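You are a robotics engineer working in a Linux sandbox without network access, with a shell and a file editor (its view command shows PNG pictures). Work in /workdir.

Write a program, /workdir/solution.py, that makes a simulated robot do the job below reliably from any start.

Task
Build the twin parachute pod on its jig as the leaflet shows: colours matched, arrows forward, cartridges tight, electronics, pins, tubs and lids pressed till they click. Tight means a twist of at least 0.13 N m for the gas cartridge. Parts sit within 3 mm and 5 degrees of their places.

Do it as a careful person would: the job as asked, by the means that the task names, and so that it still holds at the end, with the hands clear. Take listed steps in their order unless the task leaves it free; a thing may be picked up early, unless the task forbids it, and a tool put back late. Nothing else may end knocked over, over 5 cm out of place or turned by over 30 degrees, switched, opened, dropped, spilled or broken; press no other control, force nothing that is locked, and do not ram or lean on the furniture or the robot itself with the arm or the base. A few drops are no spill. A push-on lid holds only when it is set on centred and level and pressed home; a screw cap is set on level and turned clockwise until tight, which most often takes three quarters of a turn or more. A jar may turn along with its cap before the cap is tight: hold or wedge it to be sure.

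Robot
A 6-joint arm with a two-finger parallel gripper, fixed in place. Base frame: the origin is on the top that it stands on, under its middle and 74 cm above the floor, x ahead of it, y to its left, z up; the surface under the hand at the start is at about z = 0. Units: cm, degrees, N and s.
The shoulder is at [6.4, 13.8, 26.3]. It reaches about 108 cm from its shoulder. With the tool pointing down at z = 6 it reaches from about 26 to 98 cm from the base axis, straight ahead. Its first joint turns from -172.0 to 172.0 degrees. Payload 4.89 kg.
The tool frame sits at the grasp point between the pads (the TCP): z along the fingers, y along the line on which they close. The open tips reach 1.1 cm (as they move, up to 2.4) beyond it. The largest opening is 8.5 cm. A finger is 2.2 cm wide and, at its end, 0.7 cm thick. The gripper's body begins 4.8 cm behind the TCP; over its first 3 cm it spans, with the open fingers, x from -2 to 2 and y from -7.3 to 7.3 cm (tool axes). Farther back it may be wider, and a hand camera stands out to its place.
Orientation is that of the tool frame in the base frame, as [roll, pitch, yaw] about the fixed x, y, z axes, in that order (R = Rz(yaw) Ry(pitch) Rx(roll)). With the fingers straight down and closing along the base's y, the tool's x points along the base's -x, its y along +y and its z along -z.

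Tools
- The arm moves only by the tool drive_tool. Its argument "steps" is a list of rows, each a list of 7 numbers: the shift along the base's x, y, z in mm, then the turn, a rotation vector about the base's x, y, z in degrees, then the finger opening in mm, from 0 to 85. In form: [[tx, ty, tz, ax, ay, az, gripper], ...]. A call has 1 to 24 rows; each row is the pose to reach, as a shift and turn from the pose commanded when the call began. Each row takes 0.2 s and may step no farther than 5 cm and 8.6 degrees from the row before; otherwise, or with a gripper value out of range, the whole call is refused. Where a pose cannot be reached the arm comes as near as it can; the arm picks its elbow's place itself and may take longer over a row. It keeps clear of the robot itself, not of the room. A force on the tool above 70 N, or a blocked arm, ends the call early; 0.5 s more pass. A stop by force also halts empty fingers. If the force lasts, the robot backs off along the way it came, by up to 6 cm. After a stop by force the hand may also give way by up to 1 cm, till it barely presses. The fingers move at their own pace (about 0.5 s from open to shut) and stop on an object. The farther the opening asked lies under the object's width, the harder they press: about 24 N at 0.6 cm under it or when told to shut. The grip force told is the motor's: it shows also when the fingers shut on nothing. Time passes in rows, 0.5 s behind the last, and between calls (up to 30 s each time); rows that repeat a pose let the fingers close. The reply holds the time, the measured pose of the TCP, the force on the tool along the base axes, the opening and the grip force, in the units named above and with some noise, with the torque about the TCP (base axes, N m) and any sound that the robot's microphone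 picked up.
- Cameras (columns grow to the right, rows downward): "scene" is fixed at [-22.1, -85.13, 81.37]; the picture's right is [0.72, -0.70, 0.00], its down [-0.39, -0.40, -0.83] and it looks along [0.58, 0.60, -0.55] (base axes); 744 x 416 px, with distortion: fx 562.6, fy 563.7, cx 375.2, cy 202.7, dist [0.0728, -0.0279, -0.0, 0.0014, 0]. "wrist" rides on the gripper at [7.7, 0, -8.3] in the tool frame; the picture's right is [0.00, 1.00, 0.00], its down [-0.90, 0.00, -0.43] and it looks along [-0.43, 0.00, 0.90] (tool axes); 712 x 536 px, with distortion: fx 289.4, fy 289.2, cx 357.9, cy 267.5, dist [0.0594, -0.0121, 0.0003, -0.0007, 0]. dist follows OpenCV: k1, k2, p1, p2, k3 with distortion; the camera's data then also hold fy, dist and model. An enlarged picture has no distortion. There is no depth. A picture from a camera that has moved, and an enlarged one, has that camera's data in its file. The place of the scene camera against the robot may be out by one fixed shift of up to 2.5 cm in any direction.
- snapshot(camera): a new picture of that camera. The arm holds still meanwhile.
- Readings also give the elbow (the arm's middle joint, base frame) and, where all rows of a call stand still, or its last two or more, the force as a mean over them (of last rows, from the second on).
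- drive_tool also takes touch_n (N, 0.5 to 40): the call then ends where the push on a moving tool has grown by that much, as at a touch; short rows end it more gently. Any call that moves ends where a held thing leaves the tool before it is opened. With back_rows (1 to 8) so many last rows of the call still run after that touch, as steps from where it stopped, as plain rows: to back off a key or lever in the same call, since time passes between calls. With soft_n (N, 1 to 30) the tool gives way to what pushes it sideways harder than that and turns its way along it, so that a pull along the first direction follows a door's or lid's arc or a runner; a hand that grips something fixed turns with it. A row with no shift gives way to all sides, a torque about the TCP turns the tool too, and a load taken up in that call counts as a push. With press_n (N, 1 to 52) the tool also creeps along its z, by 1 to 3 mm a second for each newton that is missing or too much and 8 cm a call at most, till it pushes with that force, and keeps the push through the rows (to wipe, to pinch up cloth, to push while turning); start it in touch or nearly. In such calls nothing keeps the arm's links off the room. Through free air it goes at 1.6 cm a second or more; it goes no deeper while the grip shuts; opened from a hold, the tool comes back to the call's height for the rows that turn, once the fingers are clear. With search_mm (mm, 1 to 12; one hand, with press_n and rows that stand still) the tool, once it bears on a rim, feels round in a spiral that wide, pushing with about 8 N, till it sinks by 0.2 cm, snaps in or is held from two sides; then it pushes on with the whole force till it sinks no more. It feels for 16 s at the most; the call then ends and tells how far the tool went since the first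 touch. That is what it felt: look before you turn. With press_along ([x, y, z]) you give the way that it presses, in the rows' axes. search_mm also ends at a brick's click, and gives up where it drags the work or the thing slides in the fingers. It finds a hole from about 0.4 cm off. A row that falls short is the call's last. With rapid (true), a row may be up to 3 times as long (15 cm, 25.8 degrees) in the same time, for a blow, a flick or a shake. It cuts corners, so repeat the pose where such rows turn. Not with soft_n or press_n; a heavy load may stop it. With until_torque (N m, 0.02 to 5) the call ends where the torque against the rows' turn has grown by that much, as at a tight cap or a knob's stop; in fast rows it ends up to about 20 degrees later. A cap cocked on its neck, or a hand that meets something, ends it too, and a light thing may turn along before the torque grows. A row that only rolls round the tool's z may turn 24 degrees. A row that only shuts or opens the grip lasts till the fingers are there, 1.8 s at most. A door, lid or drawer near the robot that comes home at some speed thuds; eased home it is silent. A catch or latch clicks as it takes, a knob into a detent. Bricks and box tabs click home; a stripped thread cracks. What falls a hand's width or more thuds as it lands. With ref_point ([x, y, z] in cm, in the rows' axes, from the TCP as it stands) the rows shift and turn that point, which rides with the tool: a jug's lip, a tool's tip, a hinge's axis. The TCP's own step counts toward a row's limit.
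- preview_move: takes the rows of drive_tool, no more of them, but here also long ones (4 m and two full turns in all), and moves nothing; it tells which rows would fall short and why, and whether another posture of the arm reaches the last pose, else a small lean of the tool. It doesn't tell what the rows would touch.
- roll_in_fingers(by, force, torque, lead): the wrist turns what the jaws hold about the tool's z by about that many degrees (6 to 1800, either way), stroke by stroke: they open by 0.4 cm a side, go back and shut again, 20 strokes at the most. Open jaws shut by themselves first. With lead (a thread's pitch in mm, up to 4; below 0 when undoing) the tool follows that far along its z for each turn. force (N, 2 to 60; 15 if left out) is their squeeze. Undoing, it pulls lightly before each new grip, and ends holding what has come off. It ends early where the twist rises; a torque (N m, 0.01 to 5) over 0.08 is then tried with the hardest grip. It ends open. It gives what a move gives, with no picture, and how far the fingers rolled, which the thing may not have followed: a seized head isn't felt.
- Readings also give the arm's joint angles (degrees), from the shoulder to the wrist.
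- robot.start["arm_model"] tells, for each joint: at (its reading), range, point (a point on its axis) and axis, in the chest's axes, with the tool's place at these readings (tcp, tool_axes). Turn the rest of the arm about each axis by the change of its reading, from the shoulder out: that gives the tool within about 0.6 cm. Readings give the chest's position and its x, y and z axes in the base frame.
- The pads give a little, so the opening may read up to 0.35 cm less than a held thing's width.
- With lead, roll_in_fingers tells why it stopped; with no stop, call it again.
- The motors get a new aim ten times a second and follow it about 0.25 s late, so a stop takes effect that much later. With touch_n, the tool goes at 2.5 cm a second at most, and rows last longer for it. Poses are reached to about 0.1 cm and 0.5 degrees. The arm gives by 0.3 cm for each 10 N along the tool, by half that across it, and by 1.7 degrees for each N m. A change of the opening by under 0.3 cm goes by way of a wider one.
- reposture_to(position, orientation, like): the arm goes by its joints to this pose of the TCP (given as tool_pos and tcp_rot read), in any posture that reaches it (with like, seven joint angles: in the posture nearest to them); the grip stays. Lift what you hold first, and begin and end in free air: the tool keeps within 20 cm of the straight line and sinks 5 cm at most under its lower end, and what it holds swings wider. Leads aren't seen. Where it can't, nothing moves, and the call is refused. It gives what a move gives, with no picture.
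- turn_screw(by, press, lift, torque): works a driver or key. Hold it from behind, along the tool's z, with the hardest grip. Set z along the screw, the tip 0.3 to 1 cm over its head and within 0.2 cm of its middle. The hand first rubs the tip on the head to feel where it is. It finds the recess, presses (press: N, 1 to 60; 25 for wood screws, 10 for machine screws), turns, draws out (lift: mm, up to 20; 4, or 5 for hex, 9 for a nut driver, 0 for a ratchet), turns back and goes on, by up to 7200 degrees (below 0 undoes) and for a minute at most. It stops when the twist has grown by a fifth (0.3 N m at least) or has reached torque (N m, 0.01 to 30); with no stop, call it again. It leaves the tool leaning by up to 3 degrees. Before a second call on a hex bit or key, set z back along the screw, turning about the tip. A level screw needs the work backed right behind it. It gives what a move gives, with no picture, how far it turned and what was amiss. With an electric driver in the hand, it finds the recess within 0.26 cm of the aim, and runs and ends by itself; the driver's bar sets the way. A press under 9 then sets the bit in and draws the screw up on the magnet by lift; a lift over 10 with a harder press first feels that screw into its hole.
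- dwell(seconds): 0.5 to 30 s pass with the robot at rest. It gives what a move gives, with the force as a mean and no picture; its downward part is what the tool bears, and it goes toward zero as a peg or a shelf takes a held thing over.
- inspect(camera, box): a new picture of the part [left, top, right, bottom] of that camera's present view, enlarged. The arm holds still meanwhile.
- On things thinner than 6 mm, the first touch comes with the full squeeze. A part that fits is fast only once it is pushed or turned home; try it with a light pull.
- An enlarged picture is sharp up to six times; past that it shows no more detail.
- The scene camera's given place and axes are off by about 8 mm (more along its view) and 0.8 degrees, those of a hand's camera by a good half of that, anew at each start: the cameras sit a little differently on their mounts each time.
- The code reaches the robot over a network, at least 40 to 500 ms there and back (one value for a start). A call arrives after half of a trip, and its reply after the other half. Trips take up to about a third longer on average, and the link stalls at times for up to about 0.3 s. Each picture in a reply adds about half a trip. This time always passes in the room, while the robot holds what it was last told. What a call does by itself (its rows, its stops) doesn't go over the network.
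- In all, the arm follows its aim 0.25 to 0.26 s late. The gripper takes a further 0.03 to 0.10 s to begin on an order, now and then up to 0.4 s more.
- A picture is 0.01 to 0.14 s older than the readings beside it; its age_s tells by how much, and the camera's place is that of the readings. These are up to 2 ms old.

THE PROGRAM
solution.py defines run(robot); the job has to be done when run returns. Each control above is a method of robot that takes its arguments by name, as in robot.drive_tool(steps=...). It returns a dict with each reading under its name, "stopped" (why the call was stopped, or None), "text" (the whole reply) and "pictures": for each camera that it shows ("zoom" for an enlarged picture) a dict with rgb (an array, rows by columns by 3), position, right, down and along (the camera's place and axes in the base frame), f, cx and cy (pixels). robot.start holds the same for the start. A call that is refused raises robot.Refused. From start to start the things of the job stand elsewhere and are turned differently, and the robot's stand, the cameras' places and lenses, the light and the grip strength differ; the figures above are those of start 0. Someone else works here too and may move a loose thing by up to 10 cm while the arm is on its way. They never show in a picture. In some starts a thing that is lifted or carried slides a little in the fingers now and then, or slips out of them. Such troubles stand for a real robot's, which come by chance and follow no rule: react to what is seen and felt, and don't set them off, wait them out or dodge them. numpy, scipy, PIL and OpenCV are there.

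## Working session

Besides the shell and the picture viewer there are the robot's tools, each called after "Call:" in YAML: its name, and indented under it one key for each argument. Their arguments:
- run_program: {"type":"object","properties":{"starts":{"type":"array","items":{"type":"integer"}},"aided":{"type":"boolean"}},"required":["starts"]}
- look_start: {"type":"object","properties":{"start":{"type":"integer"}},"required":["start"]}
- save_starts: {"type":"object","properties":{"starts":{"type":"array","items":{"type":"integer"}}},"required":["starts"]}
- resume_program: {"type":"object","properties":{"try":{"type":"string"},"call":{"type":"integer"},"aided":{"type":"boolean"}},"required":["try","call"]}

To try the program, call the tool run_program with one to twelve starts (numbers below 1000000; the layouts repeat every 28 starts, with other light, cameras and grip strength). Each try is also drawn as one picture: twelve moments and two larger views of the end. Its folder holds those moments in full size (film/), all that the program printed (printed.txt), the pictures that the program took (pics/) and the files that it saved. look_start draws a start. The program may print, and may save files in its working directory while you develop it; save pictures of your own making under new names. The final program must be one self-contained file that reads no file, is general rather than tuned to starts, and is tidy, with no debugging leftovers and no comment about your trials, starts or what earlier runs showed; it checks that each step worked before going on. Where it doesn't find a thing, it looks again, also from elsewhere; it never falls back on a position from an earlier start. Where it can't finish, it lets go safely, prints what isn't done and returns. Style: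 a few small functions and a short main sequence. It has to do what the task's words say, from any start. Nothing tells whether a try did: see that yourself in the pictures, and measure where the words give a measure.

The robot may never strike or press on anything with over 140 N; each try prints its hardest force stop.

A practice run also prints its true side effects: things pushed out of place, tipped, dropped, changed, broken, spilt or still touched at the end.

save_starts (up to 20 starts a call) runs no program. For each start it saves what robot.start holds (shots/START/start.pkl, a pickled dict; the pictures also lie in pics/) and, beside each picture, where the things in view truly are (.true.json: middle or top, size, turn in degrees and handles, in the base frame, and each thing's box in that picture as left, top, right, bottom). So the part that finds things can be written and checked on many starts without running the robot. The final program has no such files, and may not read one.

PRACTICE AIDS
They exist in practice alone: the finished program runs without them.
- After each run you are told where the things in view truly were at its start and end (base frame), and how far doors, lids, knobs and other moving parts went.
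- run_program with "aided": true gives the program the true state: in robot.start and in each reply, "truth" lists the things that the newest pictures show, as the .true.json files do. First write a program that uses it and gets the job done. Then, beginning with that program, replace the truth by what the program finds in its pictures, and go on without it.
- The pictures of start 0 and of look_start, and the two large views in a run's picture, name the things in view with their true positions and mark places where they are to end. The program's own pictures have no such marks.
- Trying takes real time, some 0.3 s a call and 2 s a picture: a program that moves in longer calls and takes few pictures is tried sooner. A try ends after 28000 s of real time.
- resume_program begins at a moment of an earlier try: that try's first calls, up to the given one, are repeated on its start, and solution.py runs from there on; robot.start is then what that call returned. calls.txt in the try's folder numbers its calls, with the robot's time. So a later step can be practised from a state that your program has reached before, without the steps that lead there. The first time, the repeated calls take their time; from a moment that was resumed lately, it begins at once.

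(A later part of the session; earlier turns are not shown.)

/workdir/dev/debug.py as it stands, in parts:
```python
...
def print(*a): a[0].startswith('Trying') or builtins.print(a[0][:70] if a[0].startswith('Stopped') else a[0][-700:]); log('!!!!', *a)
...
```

```bash
cd /workdir && sed -n 1020,1518p solution.py
```

```text
    raise Setback(f'no {kind.name} was found')


def find(arm, bench, kind):
    """A loose part of this kind. One that had been lost, or that does not stand upright, gets a closer look."""
    if kind not in [thing.kind for thing in bench.loose]:
        survey(arm, bench)
        for thing in bench.loose[::-1]:
            if lean(thing.place) > 35 or thing.kind is kind and bench.built:
                look_around(arm, bench, thing)
    return next((thing for thing in bench.loose if thing.kind is kind), None) or seek_on_pod(arm, bench, kind)


# ---------------------------------------------------------------- choosing a grip

HARDEST = 70                # the most that a grip may cost
SEAT, HOLDER = 0, 6         # what it costs to take a part there; every way to the table costs more


@dataclass
class Grasp:
    frame: np.ndarray       # the tool in the part's frame
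    width: float
    seats: bool = False     # whether the part can be fitted with it
    rough: bool = False     # it only serves to take the part out of a tight place
    goal: np.ndarray = None
    detour: float = SEAT    # the cost of that goal

    @property
    def opening(self):
        return min(8.5, self.width + (.7 if self.rough else 1.2))


def grasps(thing):
    """The ways to grip a thing squarely where it is, with the fingers closing along a level line."""
    kind, upright = thing.kind, lean(thing.place) < 35
    for side, tilt in product(np.arange(kind.sides) * 360 / kind.sides, range(-150, 151, 10)):
        across = (PLATE_GRIP if kind is PLATE else np.eye(4)) @ spin(z=side)
        if abs((thing.place @ across)[2, 1]) > .35 or upright and abs(tilt) > 50:
            continue
        width = PLATE_GRIP_WIDTH if kind is PLATE else np.ptp(kind.points @ across[:3, 1])
        height = kind.tips + pad_depth(spin(y=tilt)) if upright else min(kind.tips + .9, kind.height - .5)
        tool = thing.place @ across @ shift(z=height) @ spin(y=tilt) @ DOWN @ shift(z=.9 - fingertip(width))
        lowest = apply(thing.place, UP * height)[2] - pad_depth(tool)
        lift = 0 if upright else max(0, thing.points[:, 2].min() + .2 - lowest)
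        seats = abs(tilt) <= kind.slant and (upright or height - pad_depth(spin(y=tilt)) > kind.entry)
        yield Grasp(inv(thing.place) @ shift(z=lift) @ tool, width, seats)


def rough_grasps(thing):
    """The ways to grip a thing from above across whatever comes between the pads."""
    low, top = np.percentile(thing.points[:, 2], [0, 100])
    pads = np.array(list(product(np.linspace(-1.1, 1.1, 9), np.arange(-5, 5, .1), (-.1, -.6, -1.1))))
    for turn, aside, share in product(range(0, 360, 15), (0, -.7, .7), (.65, .85)):
        tips = pose((*thing.bulk[:2], top - min(share * (top - low), 4)), UP * turn) @ DOWN @ shift(x=aside)
        held = pads[thing.distances(apply(tips, pads)) < .05, 1]
        if len(held) and np.ptp(held) < 7.5:
            tool = tips @ shift(0, (held.min() + held.max()) / 2, -fingertip(np.ptp(held)))
            yield Grasp(inv(thing.place) @ tool, np.ptp(held), rough=True)


def pad_depth(tool):
    """How far the fingers' lowest corner lies under the middle of the pads' grip."""
    return .9 * abs(tool[2, 2]) + 1.1 * abs(tool[2, 0])


def stand_off(thing, grasp, gap):
    """The grasp's pose, drawn back till the fingertips are so far from the thing."""
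    depth = fingertip(grasp.width) - apply(inv(grasp.frame), thing.kind.points)[:, 2].min()
    return thing.place @ grasp.frame @ shift(z=-min(depth, 5) - gap)


def seat_goals(kind, grasp, seat, holes):
    """Poses in the seat and in the holder's holes, with their cost."""
    for cost, place in [(SEAT, seat)] + [(HOLDER, hole) for hole in holes]:
        if place is not None and grasp.seats:
            for turn in np.arange(kind.sides if kind.repeat < 360 else 1) * 360 / kind.sides:
                yield cost, place @ spin(z=turn)


def rolls(thing):
    """How far from upright a thing may be set down, each with a cost: low where a new grip gets farther from there."""
    if lean(thing.place) > 135:
        return {60: 13, 70: 14} if thing.kind in LIDS.values() else {70: 14, 90: 18, 110: 22}
    return {0: 8, 90: 20} if thing.kind is PIN else {0: 8, 20: 16}


def table_goals(thing, grasp, spot):
    """Poses on the table, with their cost. It is highest where the thing only moves."""
    side = spin(z=90 - heading(grasp.frame[:3, 1]))
    ways = [(cost, spin(y=sign * roll) @ side) for roll, cost in rolls(thing).items() for sign in {1, -np.sign(roll) or 1}]
    for (cost, attitude), turn in product(ways * (not grasp.rough) + [(30, attitude_of(thing.place))], range(0, 360, 30)):
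        yield cost, resting(thing.kind, spin(z=turn) @ attitude, spot)


def with_goal(grasp, goals, kind, things, limit):
    """The cost of the easiest of these goals and the grip with that goal, if one costs less than the limit."""
    best = None
    for extra, goal in goals:
        if extra < limit:
            way = [shift(z=rise) @ goal @ grasp.frame for rise in (.2 if extra else kind.slack, kind.entry + 4)]
            cost = extra + strain(way, grasp.opening, things)
            if cost < limit and 45 < lean(goal) < 135:
                next_grip = pose(goal[:3, 3] + 2 * UP, UP * heading(goal[:3, 2])) @ spin(y=45) @ DOWN
                cost += min(15, strain([next_grip, next_grip @ shift(z=-8)], 4, things))
            if cost < limit:
                limit, best = cost, replace(grasp, goal=goal, detour=extra)
    return limit, best


def pick_cost(bench, thing, grasp):
    """How awkward it is to take a thing up like this, and more so where that has failed before."""
    tool = thing.place @ grasp.frame
    way = [tool, shift(z=2) @ tool, stand_off(thing, grasp, 1), stand_off(thing, grasp, 6)]
    failures = sum(norm((tool - miss)[:3, 3]) < 1.5 and abs(tool[:3, 1] @ miss[:3, 1]) > .9 for miss in bench.misses)
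    return strain(way, grasp.opening, bench.things(thing)) + grasp.width / 4 + 5 * grasp.rough + 6 * failures ** 2


def reaches_goal(arm, kind, grasp):
    """Asks the robot whether it can put a part down like this, with room to feel about and to draw back."""
    home = grasp.goal @ grasp.frame
    around = [shift(x, y, -.3) @ home for x, y in product((-.4, .4), repeat=2)]
    return arm.reaches([shift(z=kind.entry + 3) @ home, *around, unpolar(*polar(home @ shift(z=-4)))])


def choose_grasp(arm, bench, thing, seat, whim):
    """The easiest grip that takes the thing to its seat, else to a free place. whim adds chance to the choice."""
    others, spot, holes, barred = bench.things(thing), bench.free_spot(thing), bench.free_holes(thing), []
    options = [*grasps(thing), *(rough_grasps(thing) if thing.kind is not PLATE else ())]
    costs = [pick_cost(bench, thing, grasp) + whim * RANDOM.random() for grasp in options]
    ways = [(cost, cost, grasp) for cost, grasp in zip(costs, options) if cost < HARDEST]
    while ways:
        (_, cost, grasp), *ways = sorted(ways, key=first)
        if grasp.goal is not None:
            if not arm.reaches([stand_off(thing, grasp, 6), thing.place @ grasp.frame]):
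                continue
            if reaches_goal(arm, thing.kind, grasp):
                return grasp
            barred.append(grasp.goal @ grasp.frame)
        goals = [*seat_goals(thing.kind, grasp, seat, holes), *table_goals(thing, grasp, spot)]
        goals = [(extra, goal) for extra, goal in goals if all(norm(goal @ grasp.frame - tool) > .5 for tool in barred)]
        extra, planned = with_goal(grasp, goals, thing.kind, others, HARDEST - cost)
        if planned:
            ways.append((cost + extra, cost, planned))
    raise Crowded(f'there is no room to grip the {thing.kind.name}')


# ---------------------------------------------------------------- handling a part

def approach(arm, bench, thing, seat, whim):
    """Brings the open hand over a part and measures it from near by. Gives the grip, or None if the part is not as thought."""
    for _ in range(4):
        grasp = choose_grasp(arm, bench, thing, seat, whim)
        bench.misses.append(thing.place @ grasp.frame)      # taken back once the part is seen from there
        arm.opening = 8.5
        travel(arm, bench, stand_off(thing, grasp, 9 if thing.kind is PLATE else 6))
        views, former = [arm.look(thing, 3)], thing.place
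        found = recognise(thing, views, 3)
        unmarked = thing.kind.repeat == 360 and facing(found, views) < .55
        if found.score < (.33 if lean(former) < 2 else .22) or found.place[:3, 2] @ former[:3, 2] < .8 or unmarked:
            return None
        bench.misses.pop()
        thing.place = found.place
        align(thing, former, lean(former) > 135)
        step, turn = between(former, thing.place)
        if norm(step) > 1.5 or norm(turn) > 32 or pick_cost(bench, thing, grasp) > HARDEST:
            continue
        arm.opening = grasp.opening
        arm.settle(stand_off(thing, grasp, 1.5))
        views.append(arm.look(thing, 1))
        if remeasure(thing, views):
            align(thing, former, lean(former) > 135)
            return grasp
    return None


def pick(arm, bench, thing, grasp):
    """Grips a part and tells whether the fingers closed on it as they should."""
    arm.settle(stand_off(thing, grasp, .5))
    tool, arm.fastened = thing.place @ grasp.frame, False
    arm.feel(tool, pace=.4)
    miss = apply(inv(arm.tool), tool[:3, 3])
    if norm(miss) < .5:
        arm.grip(0)
        if (.5 if grasp.rough else grasp.width - .35) < arm.width < grasp.width + .25:
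            arm.load = Thing(thing.kind, shift(miss[0], 0, miss[2]) @ inv(grasp.frame))
            arm.fastened = arm.fastened and thing.kind.clicks and bench.is_over_seat(thing)
            bench.loose.remove(thing)
            return True
    print(f'Trying again: the fingers did not get hold of the {thing.kind.name}.')
    bench.misses.append(tool)
    arm.opening = grasp.opening
    let_go(arm)
    return False


def pick_in_seat(arm, bench, thing, whim):
    """Grips a part that is in its seat but not fast. Gives the grip, or None if it is not there."""
    thing.place = bench.seat() @ shift(z=.2)
    grasp = choose_grasp(arm, bench, thing, bench.seat(), whim)
    arm.opening = grasp.opening
    travel(arm, bench, stand_off(thing, grasp, 3))
    if arm.feel(stand_off(thing, grasp, .5)):
        let_go(arm)
        return None
    return grasp if pick(arm, bench, thing, grasp) else None


def unscrew(arm):
    """Turns a cartridge off its stud."""
    for _ in range(3):
        if 'come off' in arm.roll(-720):
            break
    arm.grip(0)


def take(arm, bench, thing, seat, whim):
    """Gets a part into the hand and gives the grip, or None if that failed."""
    if bench.is_on_stud(thing) or bench.awaits_click(thing):
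        grasp = pick_in_seat(arm, bench, thing, whim)
        if grasp and thing.kind is CARTRIDGE:
            unscrew(arm)
        return grasp
    grasp = approach(arm, bench, thing, seat, whim)
    return grasp if grasp and pick(arm, bench, thing, grasp) else None


def slides(kind):
    """How a held part may have slid, the least first: its drop and pivot, and the doubt that is left in both."""
    yield from ((0, 0, .08, .01), (0, 0, .4, .01))
    ways = product(np.arange(-.7, kind.height - kind.tips, .7), range(-42, 43, 6))
    for drop, pivot in sorted(ways, key=lambda way: abs(way[0]) + abs(way[1]) / 10):
        yield drop, pivot, .4, 4


def check_load(arm):
    """Measures how the part sits in the fingers. Its score tells how well the picture bears that out."""
    load = arm.load
    frame = load.place @ spin(z=heading(load.place[1, :3]) - 90)
    view = arm.look(Thing(load.kind, arm.tool @ load.place), 1.3)
    view.camera = inv(frame) @ arm.mount
    former, pads = load.place, apply(inv(frame), UP * (fingertip(arm.width) - .9))
    twist, load.score = 5 if load.kind.sides == 24 else .5, .35
    for rank, (drop, pivot, play, tilt) in enumerate(slides(load.kind)):
        guess = pose(pads, (0, pivot, 0)) @ pose(-pads - UP * drop) @ inv(frame) @ former
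        support, place, _ = fit(load.kind, guess, [view], [play, .05, play, 1.5, tilt, twist], play + .15)
        score = support - .03 * min(rank, 2) - lean(place) / 300
        if score > load.score:
            load.score, load.place = score, frame @ place
        if load.score > (.88 if rank < 8 else .7):
            break
    align(load, former)


def carry(arm, bench, goal, height):
    """Brings the held part so high over its goal, and gives the tool's pose that has it in the goal."""
    arm.move(unpolar(*polar(shift(z=2) @ arm.tool)))
    check_load(arm)
    travel(arm, bench, shift(z=height) @ goal @ inv(arm.load.place))
    check_load(arm)
    return goal @ inv(arm.load.place)


def let_go(arm):
    arm.load = None
    arm.grip(arm.opening or arm.width + .9)
    with suppress(OutOfReach):
        arm.move(unpolar(*polar(arm.tool @ shift(z=-6))))


def set_down(arm, bench, goal):
    home = carry(arm, bench, goal, 4)
    if not arm.feel(shift(z=.6) @ home, 2.5):
        arm.feel(shift(z=-2) @ home, 2, .1)
    arm.press(2)
    bench.loose.insert(0, settled(arm.load.kind, goal))
    let_go(arm)


# ---------------------------------------------------------------- fitting a part

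def sits_well(arm, bench, grasp):
    """Whether the part can be fitted as it is held. A cartridge has to be on the axis that the wrist turns about."""
    kind, place = arm.load.kind, arm.load.place
    if kind is CARTRIDGE and norm(apply(place, [0 * UP, kind.height * UP])[:, :2], axis=1).max() > .22:
        return False
    step, turn = between(grasp.frame, inv(place))
    return (arm.load.score > .45 and norm(step) < np.clip((kind.height - kind.tips) / 2, .6, 1.5) and norm(turn) < 12
            and strain([shift(z=kind.slack) @ grasp.goal @ inv(place)], grasp.opening, bench.things()) < HARDEST)


def insert(arm, bench, grasp):
    """Lowers the held part into its seat, feeling for it where it catches."""
    kind = arm.load.kind
    for _ in range(3):
        home = carry(arm, bench, grasp.goal, kind.entry + 2.4)
        if not sits_well(arm, bench, grasp):
            raise Setback(f'the {kind.name} has slid too far in the fingers')
        arm.settle(shift(z=kind.entry + .4) @ home)
        arm.feel(shift(z=-.4) @ home, 3)
        for push in (True, True, False):
            if arm.fastened or arm.tool[2, 3] - home[2, 3] < kind.slack:
                return
            if push:
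                arm.press(16 if kind.clicks else 8, search_mm=4)
    raise Setback(f'the {kind.name} did not go in')


def click_home(arm):
    """Presses till the part has clicked and stays so when it is let go. A new, higher grip lets a canted part settle."""
    for force in (15, 20, 30, 40):
        if not arm.fastened:
            arm.grip(0)
            arm.press(force)
        arm.grip(arm.width + .9)
        if arm.fastened:
            return
        arm.move(shift(z=.2) @ arm.tool)
    raise Setback(f'the {arm.load.kind.name} did not click')


def screw(arm):
    """Turns the cartridge down its stud till it is tight."""
    for _ in range(4):
        if 'torque asked' in arm.roll(720, torque=.2):
            return
    raise Setback('the gas cartridge did not come tight')


def tamp(arm, bench, thing):
    """Pushes a parachute down its tub with the shut fingers and tells whether it lies on the piston."""
    top = pose(apply(thing.place, UP * (thing.kind.height + fingertip(0))), UP * heading(-arm.tool[:3, 0])) @ DOWN
    arm.opening = 0
    travel(arm, bench, shift(z=6) @ top)
    touched = arm.feel(shift(z=-.5) @ top, 5)
    if touched and arm.tool[2, 3] - top[2, 3] > .3:
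        arm.press(12)
    seated = touched and abs(arm.tool[2, 3] - top[2, 3]) < .35
    arm.move(shift(z=6) @ top)
    return seated


def is_seated(arm, bench, thing):
    """Checks that a part sits in its seat, with a second look from farther off if the first one doubts it."""
    if thing.kind in PARACHUTES.values():
        return tamp(arm, bench, thing)
    arm.grip(8.5)
    doubt = [.3, .3, .5, 2, 2, 2] if thing.kind is PLATE else [.05, .05, .5, .1, .1, 20]
    for reach in (.5, .25):
        support, place, _ = fit(thing.kind, thing.place, [arm.look(thing, 1)], doubt, reach)
        step, turn = between(thing.place, place)
        if support > .35 and norm(step) < .3 and norm(turn[:2]) < 1.5 and (thing.kind.repeat < 360 or abs(turn[2]) < 4):
            return True
        arm.move(unpolar(*polar(shift(z=4) @ arm.tool)))
    return False


def bring(arm, bench, thing, seat, whim):
    """Fits a part or, without a seat or a grip that suits it, takes it to a free place. Tells whether it is fitted."""
    try:
        grasp = take(arm, bench, thing, seat, whim)
    except Crowded:
        if seat is None:
            raise
        make_room(arm, bench, thing, whim)
        return False
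    if not grasp:
        look_around(arm, bench, thing)
        return False
    if arm.fastened:        # the grip itself has clicked it home
        grasp.goal, grasp.detour = bench.seat(), SEAT
    elif grasp.detour > HOLDER:
        set_down(arm, bench, grasp.goal)
        return False
    elif not bench.awaits_click(thing):
        insert(arm, bench, grasp)
    if thing.kind is CARTRIDGE:
        screw(arm)
    elif thing.kind.clicks and grasp.detour == SEAT:
        click_home(arm)
    thing.place = grasp.goal
    bench.loose.insert(0, thing)
    let_go(arm)
    return grasp.detour == SEAT


# ---------------------------------------------------------------- the job

def recover(arm, bench):
    """Frees the hand after a setback: sets down what it still holds, and seeks what it has lost."""
    held = arm.load and Thing(arm.load.kind, arm.tool @ arm.load.place)
    if not held:
        if arm.tool[2, 3] < 12:
            let_go(arm)
    elif arm.opening == 0 and arm.width > .5 and not arm.fastened:
        grasp = Grasp(inv(arm.load.place), arm.width)
        goals = table_goals(held, grasp, bench.free_spot(held))
        set_down(arm, bench, with_goal(grasp, goals, held.kind, bench.things(), np.inf)[1].goal)
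    else:
        bench.loose.insert(0, held)
        let_go(arm)
        former, held.place = held.place, bench.seat() if bench.is_over_seat(held) else pose(held.middle * [1, 1, 0])
        align(held, former)
        if not (is_home(arm, bench, held) or bench.is_on_stud(held)):
            look_around(arm, bench, held)


def is_home(arm, bench, thing):
    """Whether a part may have got into its seat by itself, so that it must not be pulled at."""
    return apart(thing.place, bench.seat()) < .5 and (arm.fastened or thing.kind in PARACHUTES.values())


def drag_out(arm, bench, thing):
    """Draws a part toward open space, with the shut fingers resting on its top."""
    others, top, ways = bench.things(thing), np.r_[thing.bulk[:2], thing.points[:, 2].max()], []
    for bearing in range(0, 360, 20):
        pull = apply(spin(z=bearing), (4, 0, 0))
        room = sum(min(1.5, other.distances(thing.points + share * pull).min()) for other in others for share in (.4, 1))
        for slant, turn in product((0, 20, 40), range(0, 360, 90)):
            tool = pose(top, UP * bearing) @ spin(y=slant) @ spin(z=turn) @ DOWN @ shift(z=-fingertip(0))
            ways.append((strain([tool, pose(pull) @ tool], 0, others) - 3 * room + 3 * RANDOM.random(), tool, pull))
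    _, tool, pull = min(ways, key=first)
    arm.opening = 0
    travel(arm, bench, shift(z=4) @ tool)
    if arm.feel(shift(z=thing.bulk[2] - top[2]) @ tool, 2, .15):
        arm.drive(line(arm.tool, pose(pull) @ arm.tool, .3), press_n=3, press_along=[0, 0, -1], soft_n=5)
    arm.move(unpolar(*polar(shift(z=4) @ arm.tool)))
    look_around(arm, bench, thing)


def make_room(arm, bench, thing, whim):
    """Moves a near neighbour away from a part that cannot be gripped, or the part away from what hems it in."""
    near = [other for other in bench.loose if other is not thing and other.kind is not PLATE
            and other.distances(thing.points).min() < 2 + other.kind.height / 2]
    if near and (thing.kind is PLATE or RANDOM.random() < .6):
        bring(arm, bench, RANDOM.choice(near), None, whim)
    else:
        drag_out(arm, bench, thing)


def attempt(arm, bench, kind, whim):
    """One attempt at the next step. It may also end with a part moved aside, set upright or found anew."""
    thing, seat = find(arm, bench, kind), bench.seat()
    for other in bench.loose:
        if kind is PLATE and other is not thing and (abs(apply(inv(seat), other.points)[:, :2]) < [11.8, 7.3]).all(1).any():
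            return bring(arm, bench, other, None, whim)
    if is_home(arm, bench, thing) or bring(arm, bench, thing, seat, whim):
        if is_seated(arm, bench, thing) or arm.fastened:
            bench.loose.remove(thing)
            bench.built.append(thing)
            return True
        print(f'Trying again: the {kind.name} is not in its seat.')
        if not bench.is_on_stud(thing):
            look_around(arm, bench, thing)
    return False


def install(arm, bench, kind):
    """Carries out one step of the leaflet, trying anew after a setback."""
    arm.fastened, trouble = False, None
    for tries in range(24):
        try:
            if trouble:
                recover(arm, bench)
            if isinstance(trouble, Blocked):
                survey(arm, bench)
            trouble = None
            if attempt(arm, bench, kind, tries / 3):
                return
        except Exception as setback:
            print(f'Trying again: {setback}.')
            trouble = setback
    raise Setback(f'the {kind.name} could not be fitted')


def withdraw(arm):
    """Lowers what is still held till it rests, lets go and takes the hand away."""
    with suppress(Setback):
        if arm.load:
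            arm.feel(shift(z=-arm.tool[2, 3]) @ arm.tool, 2.5)
    with suppress(Setback):
        let_go(arm)
        arm.move(unpolar(*polar(shift(z=8) @ arm.tool)))


def run(robot):
    arm, bench = Arm(robot), Bench()
    try:
        find_jig(arm, bench)
        study(arm, bench, bench.jig)
        for kind, _ in STEPS:
            install(arm, bench, kind)
            if kind is PLATE:
                study(arm, bench, bench.built[0])
                bench.fixed.append(Thing(CLIPS, bench.built[0].place))
        print('The pod is built.')
    except Exception as reason:
        print(f'Stopped: {reason}. Not fitted: {", ".join(kind.name for kind in bench.wanted())}.')
    withdraw(arm)
```

```bash
cd /workdir && python3 - <<'E'
import ast,re,collections
s=open('solution.py').read()
t=ast.parse(s)
defs=set()
for n in ast.walk(t):
    if isinstance(n,(ast.FunctionDef,ast.ClassDef)): defs.add(n.name)
    if isinstance(n,ast.Name) and isinstance(n.ctx,ast.Store): defs.add(n.id)
    if isinstance(n,ast.Attribute) and isinstance(n.ctx,ast.Store): defs.add(n.attr)
    if isinstance(n,ast.alias): defs.add(n.asname or n.name)
    if isinstance(n,ast.arg): defs.add(n.arg)
w=collections.Counter(re.findall(r'\w+',s))
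print([d for d in defs if w[d]<2])
# unused locals / args
for f in ast.walk(t):
    if isinstance(f,ast.FunctionDef):
        loads={n.id for n in ast.walk(f) if isinstance(n,ast.Name) and isinstance(n.ctx,ast.Load)}
        st={n.id for n in ast.walk(f) if isinstance(n,ast.Name) and isinstance(n.ctx,ast.Store)}|{a.arg for a in f.args.args}
        u=[x for x in st-loads if x not in('_','self')]
        if u: print(f.name,u)
print(max(map(len,s.splitlines())))
E
```

```text
['run', '__post_init__']
127
```

```bash
cd /workdir && cp solution.py out/solution_046.py && md5sum solution.py
```

```text
403d8429696647f5030c94feedede790  solution.py
```

Call:
run_program:
  starts: [241,243,246,248,250,253,255,258,260,263,265,267]
  aided: false

```text
start 241: the program ran to its end; ended at 1006 s after 490 calls; force stops 0; side effects: none; picture: runs/046_start241/film.png
truly, at the start (base frame, cm): carrier plate middle [36.8, 0.0, 2.9], turned -45.0 degrees; white piston middle [88.3, -45.1, 1.4], turned -159.0 degrees; orange packed parachute middle [42.6, -35.3, 2.7], turned 90.0 degrees; white piston middle [66.1, -59.3, 1.4], turned -5.0 degrees; blue packed parachute middle [88.0, -25.2, 1.9], turned -135.0 degrees; green trigger unit middle [42.3, -19.6, 1.0], turned 168.0 degrees; yellow backup battery middle [53.4, 1.3, 0.9], turned 79.0 degrees; gas cartridge middle [79.3, -25.2, 1.2], turned 18.0 degrees; gas cartridge middle [58.9, -33.3, 1.2], turned -9.0 degrees; orange tub middle [88.3, -10.3, 5.0], turned -24.0 degrees; blue tub middle [98.0, -20.7, 4.2], turned -152.0 degrees; orange lid middle [63.5, -47.2, 0.8], turned -41.0 degrees; blue lid middle [86.7, -61.3, 0.8], turned 84.0 degrees; red safety pin middle [64.1, 2.7,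 1.8], turned -70.0 degrees; red safety pin middle [68.8, -8.5, 1.8], turned -29.0 degrees
truly, at the end (base frame, cm): carrier plate middle [61.1, -16.6, 3.1], turned -45.0 degrees; green trigger unit middle [63.1, -14.6, 3.3], turned -45.0 degrees; yellow backup battery middle [58.3, -19.4, 3.2], turned -45.0 degrees; orange tub middle [58.3, -10.2, 7.3], turned 0.0 degrees; blue tub middle [67.5, -19.4, 6.5], turned 180.0 degrees; orange lid middle [58.3, -10.2, 12.5], turned -45.0 degrees; blue lid middle [67.5, -19.4, 10.9], turned -45.0 degrees; red safety pin middle [63.1, -24.5, 4.3], turned -101.0 degrees; red safety pin middle [53.2, -14.6, 4.3], turned -58.0 degrees; leaflet middle [72.8, 15.2, 13.3], turned -40.0 degrees
Trying again: the trigger unit left the fingers.
The pod is built.

start 243: the program ran to its end; ended at 941 s after 461 calls; force stops 0; side effects: none; picture: runs/046_start243/film.png
truly, at the start (base frame, cm): carrier plate middle [33.9, -17.1, 2.3], turned -109.0 degrees; white piston middle [21.7, -84.5, 1.4], turned -83.0 degrees; orange packed parachute middle [33.7, -75.7, 2.7], turned -81.0 degrees; white piston middle [12.9, -67.8, 1.4], turned 125.0 degrees; blue packed parachute middle [21.3, -71.7, 1.9], turned 85.0 degrees; green trigger unit middle [6.2, -41.5, 1.0], turned 6.0 degrees; yellow backup battery middle [54.4, -28.6, 0.9], turned -165.0 degrees; gas cartridge middle [40.8, -45.2, 1.2], turned 142.0 degrees; gas cartridge middle [10.4, -91.9, 1.2], turned -6.0 degrees; orange tub middle [34.3, -91.9, 5.0], turned -165.0 degrees; blue tub middle [48.0, -93.6, 4.2], turned 138.0 degrees; orange lid middle [15.7, -37.8, 0.8], turned 165.0 degrees; blue lid middle [7.6, -57.5, 0.8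], turned -14.0 degrees; red safety pin middle [42.5, -51.2, 1.8], turned -90.0 degrees; red safety pin middle [24.9, -46.3, 2.4], turned -165.0 degrees
truly, at the end (base frame, cm): carrier plate middle [31.5, -55.0, 3.1], turned -90.0 degrees; green trigger unit middle [34.3, -55.0, 3.3], turned -90.0 degrees; yellow backup battery middle [27.5, -55.0, 3.2], turned -90.0 degrees; orange tub middle [34.0, -48.5, 7.3], turned -180.0 degrees; blue tub middle [34.0, -61.5, 6.5], turned 135.0 degrees; orange lid middle [34.0, -48.5, 12.5], turned -89.0 degrees; blue lid middle [34.0, -61.5, 10.9], turned -90.0 degrees; red safety pin middle [27.3, -62.0, 4.3], turned -119.0 degrees; red safety pin middle [27.3, -48.0, 4.3], turned -167.0 degrees; leaflet middle [55.7, -55.6, 13.3], turned -91.0 degrees
The pod is built.

start 246: the program ran to its end; ended at 974 s after 490 calls; force stops 0; side effects: none; picture: runs/046_start246/film.png
truly, at the start (base frame, cm): carrier plate middle [36.8, 0.0, 2.9], turned -45.0 degrees; white piston middle [58.4, -33.3, 1.4], turned 57.0 degrees; orange packed parachute middle [72.6, -39.8, 2.7], turned -106.0 degrees; white piston middle [79.7, -32.6, 1.4], turned -7.0 degrees; blue packed parachute middle [98.8, -15.7, 1.9], turned 170.0 degrees; green trigger unit middle [53.1, -29.2, 1.0], turned 141.0 degrees; yellow backup battery middle [42.6, 22.2, 0.9], turned 68.0 degrees; gas cartridge middle [49.9, -24.5, 1.2], turned -122.0 degrees; gas cartridge middle [46.3, -17.5, 1.2], turned 144.0 degrees; orange tub middle [99.9, -36.6, 5.0], turned -94.0 degrees; blue tub middle [81.2, -55.6, 4.2], turned 84.0 degrees; orange lid middle [62.5, -44.4, 0.8], turned -160.0 degrees; blue lid middle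 [86.1, -23.5, 0.8], turned 127.0 degrees; red safety pin middle [71.5, -5.4, 1.8], turned -165.0 degrees; red safety pin middle [72.2, -12.3, 1.8], turned 148.0 degrees; leaflet middle [75.8, 13.6, 13.3], turned -49.0 degrees
truly, at the end (base frame, cm): carrier plate middle [61.1, -16.6, 3.1], turned -45.0 degrees; green trigger unit middle [63.1, -14.6, 3.3], turned -45.0 degrees; yellow backup battery middle [58.3, -19.4, 3.2], turned -45.0 degrees; orange tub middle [58.3, -10.2, 7.3], turned -135.0 degrees; blue tub middle [67.5, -19.4, 6.5], turned 90.0 degrees; orange lid middle [58.3, -10.2, 12.5], turned -45.0 degrees; blue lid middle [67.5, -19.4, 10.9], turned -44.0 degrees; red safety pin middle [53.2, -14.6, 4.3], turned 162.0 degrees; red safety pin middle [63.1, -24.5, 4.3], turned 119.0 degrees; leaflet middle [75.8, 13.6, 13.3], turned -49.0 degrees
The pod is built.

start 248: the program ran to its end; ended at 962 s after 474 calls; force stops 0; side effects: none; picture: runs/046_start248/film.png
truly, at the start (base frame, cm): carrier plate middle [26.0, -26.0, 2.9], turned -90.0 degrees; white piston middle [36.9, -86.0, 1.4], turned 133.0 degrees; orange packed parachute middle [19.5, -85.1, 2.7], turned -77.0 degrees; white piston middle [20.5, -93.6, 1.4], turned 29.0 degrees; blue packed parachute middle [28.9, -76.1, 1.9], turned 157.0 degrees; green trigger unit middle [16.2, -47.8, 1.0], turned 85.0 degrees; yellow backup battery middle [44.5, -18.8, 0.9], turned 45.0 degrees; gas cartridge middle [9.6, -49.2, 1.2], turned 25.0 degrees; gas cartridge middle [28.1, -90.3, 1.2], turned 25.0 degrees; orange tub middle [44.0, -76.7, 5.0], turned -105.0 degrees; blue tub middle [50.0, -91.7, 4.2], turned -124.0 degrees; orange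 lid middle [12.9, -66.2, 0.8], turned 135.0 degrees; blue lid middle [0.8, -67.6, 0.8], turned -78.0 degrees; red safety pin middle [15.5, -39.2, 1.8], turned -2.0 degrees; red safety pin middle [20.9, -46.4, 1.8], turned 159.0 degrees; leaflet middle [58.5, -48.6, 13.3], turned -85.0 degrees
truly, at the end (base frame, cm): carrier plate middle [31.5, -55.0, 3.1], turned -90.0 degrees; green trigger unit middle [34.3, -55.0, 3.3], turned -90.0 degrees; yellow backup battery middle [27.5, -55.0, 3.2], turned -90.0 degrees; orange tub middle [34.0, -48.5, 7.3], turned -135.0 degrees; blue tub middle [34.0, -61.5, 6.5], turned -90.0 degrees; orange lid middle [34.0, -48.5, 12.5], turned -89.0 degrees; blue lid middle [34.0, -61.5, 10.9], turned -90.0 degrees; red safety pin middle [27.3, -48.0, 4.3], turned -2.0 degrees; red safety pin middle [27.3, -62.0, 4.3], turned 158.0 degrees; leaflet middle [58.5, -48.6, 13.3], turned -85.0 degrees
The pod is built.

start 250: the program ran to its end; ended at 1013 s after 467 calls; force stops 0; side effects: none; picture: runs/046_start250/film.png
truly, at the start (base frame, cm): carrier plate middle [32.0, -18.8, 1.4], turned 143.0 degrees; white piston middle [68.6, -54.1, 1.4], turned 84.0 degrees; orange packed parachute middle [70.1, -14.3, 2.7], turned 61.0 degrees; white piston middle [70.9, -27.9, 1.4], turned -1.0 degrees; blue packed parachute middle [53.8, -53.8, 1.9], turned 28.0 degrees; green trigger unit middle [58.6, 3.3, 1.0], turned -19.0 degrees; yellow backup battery middle [36.5, 14.9, 0.9], turned 143.0 degrees; gas cartridge middle [61.7, -9.8, 1.2], turned -7.0 degrees; gas cartridge middle [55.6, -36.9, 1.2], turned 109.0 degrees; orange tub middle [40.2, -41.2, 5.0], turned -166.0 degrees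; blue tub middle [66.1, -36.6, 4.2], turned 79.0 degrees; orange lid middle [76.4, -43.5, 0.8], turned 139.0 degrees; blue lid middle [81.1, -11.4, 0.8], turned -21.0 degrees; red safety pin middle [39.1, -8.1, 1.8], turned -13.0 degrees; red safety pin middle [49.4, -1.8, 1.8], turned -144.0 degrees
truly, at the end (base frame, cm): carrier plate middle [54.1, -16.6, 3.1], turned -45.0 degrees; green trigger unit middle [56.0, -14.6, 3.3], turned -45.0 degrees; yellow backup battery middle [51.2, -19.4, 3.2], turned -45.0 degrees; orange tub middle [51.2, -10.2, 7.3], turned -135.0 degrees; blue tub middle [60.4, -19.4, 6.5], turned 90.0 degrees; orange lid middle [51.2, -10.2, 12.5], turned -44.0 degrees; blue lid middle [60.4, -19.4, 10.9], turned -44.0 degrees; red safety pin middle [46.1, -14.6, 4.3], turned -28.0 degrees; red safety pin middle [56.0, -24.5, 4.3], turned -144.0 degrees; leaflet middle [67.7, 14.2, 13.3], turned -46.0 degrees
Trying again: the plate left the fingers.
The pod is built.

start 253: the program ran to its end; ended at 960 s after 504 calls; force stops 0; side effects: none; picture: runs/046_start253/film.png
truly, at the start (base frame, cm): carrier plate middle [44.0, -18.7, 2.2], turned -30.0 degrees; white piston middle [87.0, -49.2, 1.4], turned 166.0 degrees; orange packed parachute middle [67.0, -39.1, 2.7], turned -150.0 degrees; white piston middle [76.2, -27.7, 1.4], turned 153.0 degrees; blue packed parachute middle [85.9, -62.0, 1.9], turned 128.0 degrees; green trigger unit middle [58.2, 8.4, 1.0], turned -74.0 degrees; yellow backup battery middle [62.3, 2.9, 0.9], turned -178.0 degrees; gas cartridge middle [86.3, -31.0, 1.2], turned -130.0 degrees; gas cartridge middle [74.9, -7.9, 1.2], turned -86.0 degrees; orange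 tub middle [91.1, -11.8, 5.0], turned 53.0 degrees; blue tub middle [78.0, -37.2, 4.2], turned 55.0 degrees; orange lid middle [74.5, -50.2, 0.8], turned 22.0 degrees; blue lid middle [95.2, -23.0, 0.8], turned -18.0 degrees; red safety pin middle [45.9, 18.0, 1.8], turned 98.0 degrees; red safety pin middle [73.0, -17.9, 2.4], turned -71.0 degrees; leaflet middle [76.9, 12.1, 13.3], turned -46.0 degrees
truly, at the end (base frame, cm): carrier plate middle [61.1, -16.6, 3.1], turned -45.0 degrees; green trigger unit middle [63.1, -14.6, 3.3], turned -45.0 degrees; yellow backup battery middle [58.3, -19.4, 3.2], turned -45.0 degrees; orange tub middle [58.3, -10.3, 7.3], turned 45.0 degrees; blue tub middle [67.5, -19.4, 6.5], turned 45.0 degrees; orange lid middle [58.3, -10.3, 12.5], turned -45.0 degrees; blue lid middle [67.5, -19.4, 10.9], turned -45.0 degrees; red safety pin middle [63.1, -24.5, 4.3], turned 54.0 degrees; red safety pin middle [53.2, -14.6, 4.3], turned -37.0 degrees; leaflet middle [76.9, 12.1, 13.3], turned -46.0 degrees
The pod is built.

start 255: the program ran to its end; ended at 1288 s after 606 calls; force stops 0; side effects: none; picture: runs/046_start255/film.png
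truly, at the start (base frame, cm): carrier plate middle [21.0, -26.0, 2.9], turned -90.0 degrees; white piston middle [10.4, -77.1, 1.4], turned 102.0 degrees; orange packed parachute middle [13.3, -50.4, 2.7], turned -172.0 degrees; white piston middle [37.1, -82.6, 1.4], turned 119.0 degrees; blue packed parachute middle [10.6, -68.4, 1.9], turned -161.0 degrees; green trigger unit middle [9.7, -41.1, 1.0], turned -98.0 degrees; yellow backup battery middle [33.5, -39.6, 0.9], turned 175.0 degrees; gas cartridge middle [17.7, -41.8, 1.2], turned -49.0 degrees; gas cartridge middle [3.8, -78.7, 1.2], turned -131.0 degrees; orange tub middle [42.6, -69.1, 5.0], turned -137.0 degrees; blue tub middle [45.6, -83.9, 4.2], turned 85.0 degrees; orange lid middle [20.5, -90.8, 0.8], turned 32.0 degrees; blue lid middle [25.9, -76.8, 0.8], turned 114.0 degrees; red safety pin middle [30.4, -18.3, 1.8], turned -27.0 degrees; red safety pin middle [33.6, -32.3, 1.8], turned -46.0 degrees
truly, at the end (base frame, cm): carrier plate middle [26.5, -55.0, 3.1], turned -90.0 degrees; green trigger unit middle [29.3, -55.0, 3.3], turned -90.0 degrees; yellow backup battery middle [22.5, -55.0, 3.2], turned -90.0 degrees; orange tub middle [29.0, -48.5, 7.3], turned -135.0 degrees; blue tub middle [29.0, -61.5, 6.5], turned 180.0 degrees; orange lid middle [29.0, -48.5, 12.5], turned -90.0 degrees; blue lid middle [29.0, -61.5, 10.9], turned -89.0 degrees; red safety pin middle [22.3, -62.0, 4.3], turned -59.0 degrees; red safety pin middle [22.3, -48.0, 4.3], turned -90.0 degrees; leaflet middle [54.7, -39.2, 13.3], turned -81.0 degrees
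Trying again: the battery left the fingers.
Trying again: the piston left the fingers.
Trying again: the blue tub left the fingers.
Trying again: the orange lid left the fingers.
The pod is built.

start 258: the program ran to its end; ended at 1158 s after 549 calls; force stops 0; side effects: none; picture: runs/046_start258/film.png
truly, at the start (base frame, cm): carrier plate middle [12.4, -45.0, 1.1], turned -81.0 degrees; white piston middle [9.0, -86.0, 1.4], turned 43.0 degrees; orange packed parachute middle [26.7, -78.5, 2.7], turned 45.0 degrees; white piston middle [12.4, -95.9, 1.4], turned -73.0 degrees; blue packed parachute middle [38.8, -79.8, 1.9], turned 47.0 degrees; green trigger unit middle [45.1, -44.6, 1.0], turned -84.0 degrees; yellow backup battery middle [36.0, -21.7, 0.9], turned -163.0 degrees; gas cartridge middle [26.4, -92.3, 1.2], turned 15.0 degrees; gas cartridge middle [47.1, -82.4, 1.2], turned -158.0 degrees; orange tub middle [48.4, -74.2, 5.0], turned -137.0 degrees; blue tub middle [26.8, -98.9, 4.2], turned -88.0 degrees; orange lid middle [2.2, -69.0, 0.8], turned -132.0 degrees; blue lid middle [12.5, -64.6, 0.8], turned 110.0 degrees; red safety pin middle [43.1, -53.5, 1.8], turned 63.0 degrees; red safety pin middle [22.1, -27.6, 2.3], turned -83.0 degrees; leaflet middle [63.2, -46.9, 13.3], turned -93.0 degrees
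truly, at the end (base frame, cm): carrier plate middle [31.5, -55.0, 3.1], turned -90.0 degrees; green trigger unit middle [34.3, -55.0, 3.3], turned -90.0 degrees; yellow backup battery middle [27.5, -55.0, 3.2], turned -90.0 degrees; orange tub middle [34.0, -48.5, 7.3], turned -180.0 degrees; blue tub middle [34.0, -61.5, 6.5], turned -45.0 degrees; orange lid middle [34.0, -48.5, 12.5], turned -90.0 degrees; blue lid middle [34.0, -61.5, 10.9], turned -90.0 degrees; red safety pin middle [27.3, -48.0, 4.3], turned 32.0 degrees; red safety pin middle [27.3, -62.0, 4.3], turned -82.0 degrees; leaflet middle [63.2, -46.9, 13.3], turned -93.0 degrees
Trying again: the gas cartridge left the fingers.
Trying again: the blue lid left the fingers.
Trying again: the blue lid left the fingers.
The pod is built.

start 260: the program ran to its end; ended at 923 s after 472 calls; force stops 0; side effects: none; picture: runs/046_start260/film.png
truly, at the start (base frame, cm): carrier plate middle [0.0, 36.8, 2.9], turned 45.0 degrees; white piston middle [61.4, 77.5, 1.4], turned 29.0 degrees; orange packed parachute middle [38.7, 79.0, 2.7], turned -140.0 degrees; white piston middle [45.1, 49.6, 1.4], turned -42.0 degrees; blue packed parachute middle [22.2, 98.0, 1.9], turned 30.0 degrees; green trigger unit middle [-18.8, 46.3, 1.0], turned 15.0 degrees; yellow backup battery middle [-1.1, 66.0, 0.9], turned 121.0 degrees; gas cartridge middle [45.4, 86.9, 1.2], turned -90.0 degrees; gas cartridge middle [30.7, 73.9, 1.2], turned -42.0 degrees; orange tub middle [47.2, 72.8, 5.0], turned 161.0 degrees; blue tub middle [32.4, 90.2, 4.2], turned 55.0 degrees; orange lid middle [39.4, 62.5, 0.8], turned -134.0 degrees; blue lid middle [23.0, 45.4, 0.8], turned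 -65.0 degrees; red safety pin middle [-11.9, 41.4, 1.8], turned -129.0 degrees; red safety pin middle [24.4, 58.3, 2.4], turned -87.0 degrees; leaflet middle [-11.7, 75.9, 13.3], turned 44.0 degrees
truly, at the end (base frame, cm): carrier plate middle [16.6, 61.1, 3.1], turned 45.0 degrees; green trigger unit middle [14.7, 63.1, 3.3], turned 45.0 degrees; yellow backup battery middle [19.5, 58.3, 3.2], turned 45.0 degrees; orange tub middle [10.3, 58.3, 7.3], turned -180.0 degrees; blue tub middle [19.5, 67.5, 6.5], turned 90.0 degrees; orange lid middle [10.3, 58.3, 12.5], turned 46.0 degrees; blue lid middle [19.5, 67.5, 10.9], turned 46.0 degrees; red safety pin middle [24.6, 63.1, 4.3], turned -174.0 degrees; red safety pin middle [14.6, 53.2, 4.3], turned -112.0 degrees; leaflet middle [-11.7, 75.9, 13.3], turned 44.0 degrees
The pod is built.

start 263: the program ran to its end; ended at 1201 s after 589 calls; force stops 0; side effects: none; picture: runs/046_start263/film.png
truly, at the start (base frame, cm): carrier plate middle [10.6, -45.2, 2.9], turned -117.0 degrees; white piston middle [11.7, -75.0, 1.4], turned -12.0 degrees; orange packed parachute middle [35.3, -63.4, 2.7], turned 47.0 degrees; white piston middle [12.4, -83.1, 1.4], turned 145.0 degrees; blue packed parachute middle [-0.7, -89.7, 1.9], turned -92.0 degrees; green trigger unit middle [4.9, -51.4, 1.0], turned -146.0 degrees; yellow backup battery middle [36.1, -40.2, 0.9], turned 144.0 degrees; gas cartridge middle [-1.6, -81.5, 1.2], turned -32.0 degrees; gas cartridge middle [27.9, -92.5, 1.2], turned -61.0 degrees; orange tub middle [41.4, -96.3, 5.0], turned -58.0 degrees; blue tub middle [36.7, -77.5, 4.2], turned 117.0 degrees; orange lid middle [5.8, -63.4, 0.8], turned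 -165.0 degrees; blue lid middle [24.1, -74.8, 0.8], turned 46.0 degrees; red safety pin middle [36.6, -21.6, 1.8], turned 80.0 degrees; red safety pin middle [29.5, -50.3, 1.8], turned 148.0 degrees
truly, at the end (base frame, cm): carrier plate middle [21.5, -55.0, 3.1], turned -90.0 degrees; green trigger unit middle [24.3, -55.0, 3.3], turned -90.0 degrees; yellow backup battery middle [17.5, -55.0, 3.2], turned -90.0 degrees; orange tub middle [24.0, -48.5, 7.3], turned -90.0 degrees; blue tub middle [24.0, -61.5, 6.5], turned 90.0 degrees; orange lid middle [24.0, -48.5, 12.5], turned -90.0 degrees; blue lid middle [24.0, -61.5, 10.9], turned -90.0 degrees; red safety pin middle [17.3, -48.0, 4.3], turned 50.0 degrees; red safety pin middle [17.3, -62.0, 4.3], turned 61.0 degrees; leaflet middle [51.4, -50.7, 13.3], turned -91.0 degrees
Trying again: the plate left the fingers.
The pod is built.

start 265: the program ran to its end; ended at 938 s after 500 calls; force stops 0; side effects: none; picture: runs/046_start265/film.png
truly, at the start (base frame, cm): carrier plate middle [40.4, -20.9, 2.3], turned -19.0 degrees; white piston middle [64.3, -47.4, 1.4], turned 47.0 degrees; orange packed parachute middle [79.6, -15.0, 2.7], turned -115.0 degrees; white piston middle [83.1, -44.9, 1.4], turned 152.0 degrees; blue packed parachute middle [60.7, -40.3, 1.9], turned 56.0 degrees; green trigger unit middle [30.3, -16.4, 1.0], turned 98.0 degrees; yellow backup battery middle [50.4, 0.6, 0.9], turned -127.0 degrees; gas cartridge middle [71.5, -47.0, 1.2], turned -128.0 degrees; gas cartridge middle [68.9, -33.5, 1.2], turned -131.0 degrees; orange tub middle [93.0, -19.4, 5.0], turned 71.0 degrees; blue tub middle [100.5, -30.7, 4.2], turned 32.0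 degrees; orange lid middle [71.8, -11.1, 0.8], turned -56.0 degrees; blue lid middle [80.2, -31.0, 0.8], turned -11.0 degrees; red safety pin middle [70.5, -3.4, 1.8], turned -85.0 degrees; red safety pin middle [62.5, 0.3, 1.8], turned -162.0 degrees
truly, at the end (base frame, cm): carrier plate middle [61.1, -16.6, 3.1], turned -45.0 degrees; green trigger unit middle [63.1, -14.6, 3.3], turned -45.0 degrees; yellow backup battery middle [58.3, -19.4, 3.2], turned -45.0 degrees; orange tub middle [58.3, -10.2, 7.3], turned 45.0 degrees; blue tub middle [67.5, -19.4, 6.5], turned 45.0 degrees; orange lid middle [58.3, -10.2, 12.5], turned -45.0 degrees; blue lid middle [67.5, -19.4, 10.9], turned -45.0 degrees; red safety pin middle [53.2, -14.6, 4.3], turned -114.0 degrees; red safety pin middle [63.1, -24.5, 4.3], turned 166.0 degrees; leaflet middle [77.2, 10.2, 13.3], turned -41.0 degrees
The pod is built.

start 267: the program ran to its end; ended at 929 s after 458 calls; force stops 0; side effects: none; picture: runs/046_start267/film.png
truly, at the start (base frame, cm): carrier plate middle [31.4, -24.6, 2.4], turned 36.0 degrees; white piston middle [73.8, -38.4, 1.4], turned 21.0 degrees; orange packed parachute middle [45.3, -42.2, 2.7], turned 149.0 degrees; white piston middle [52.2, -65.2, 1.4], turned -48.0 degrees; blue packed parachute middle [66.2, -24.2, 1.9], turned 161.0 degrees; green trigger unit middle [52.7, -10.1, 1.0], turned -92.0 degrees; yellow backup battery middle [34.4, -5.3, 0.9], turned 49.0 degrees; gas cartridge middle [43.3, -50.4, 1.2], turned -143.0 degrees; gas cartridge middle [66.5, -62.3, 1.2], turned -139.0 degrees; orange tub middle [59.9, -39.1, 5.0], turned -50.0 degrees; blue tub middle [79.7, -29.6, 4.2],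 turned -141.0 degrees; orange lid middle [70.8, -55.5, 0.8], turned 158.0 degrees; blue lid middle [90.4, -43.2, 0.8], turned 11.0 degrees; red safety pin middle [39.1, 10.8, 1.8], turned 63.0 degrees; red safety pin middle [19.4, -20.9, 1.8], turned 35.0 degrees
truly, at the end (base frame, cm): carrier plate middle [47.1, -23.7, 3.1], turned -45.0 degrees; green trigger unit middle [49.1, -21.7, 3.3], turned -45.0 degrees; yellow backup battery middle [44.2, -26.5, 3.2], turned -45.0 degrees; orange tub middle [44.2, -17.3, 7.3], turned -45.0 degrees; blue tub middle [53.4, -26.5, 6.5], turned -135.0 degrees; orange lid middle [44.2, -17.3, 12.5], turned -45.0 degrees; blue lid middle [53.4, -26.5, 10.9], turned -44.0 degrees; red safety pin middle [49.1, -31.6, 4.3], turned 18.0 degrees; red safety pin middle [39.2, -21.7, 4.3], turned 36.0 degrees; leaflet middle [65.2, 1.2, 13.3], turned -45.0 degrees
The pod is built.
```

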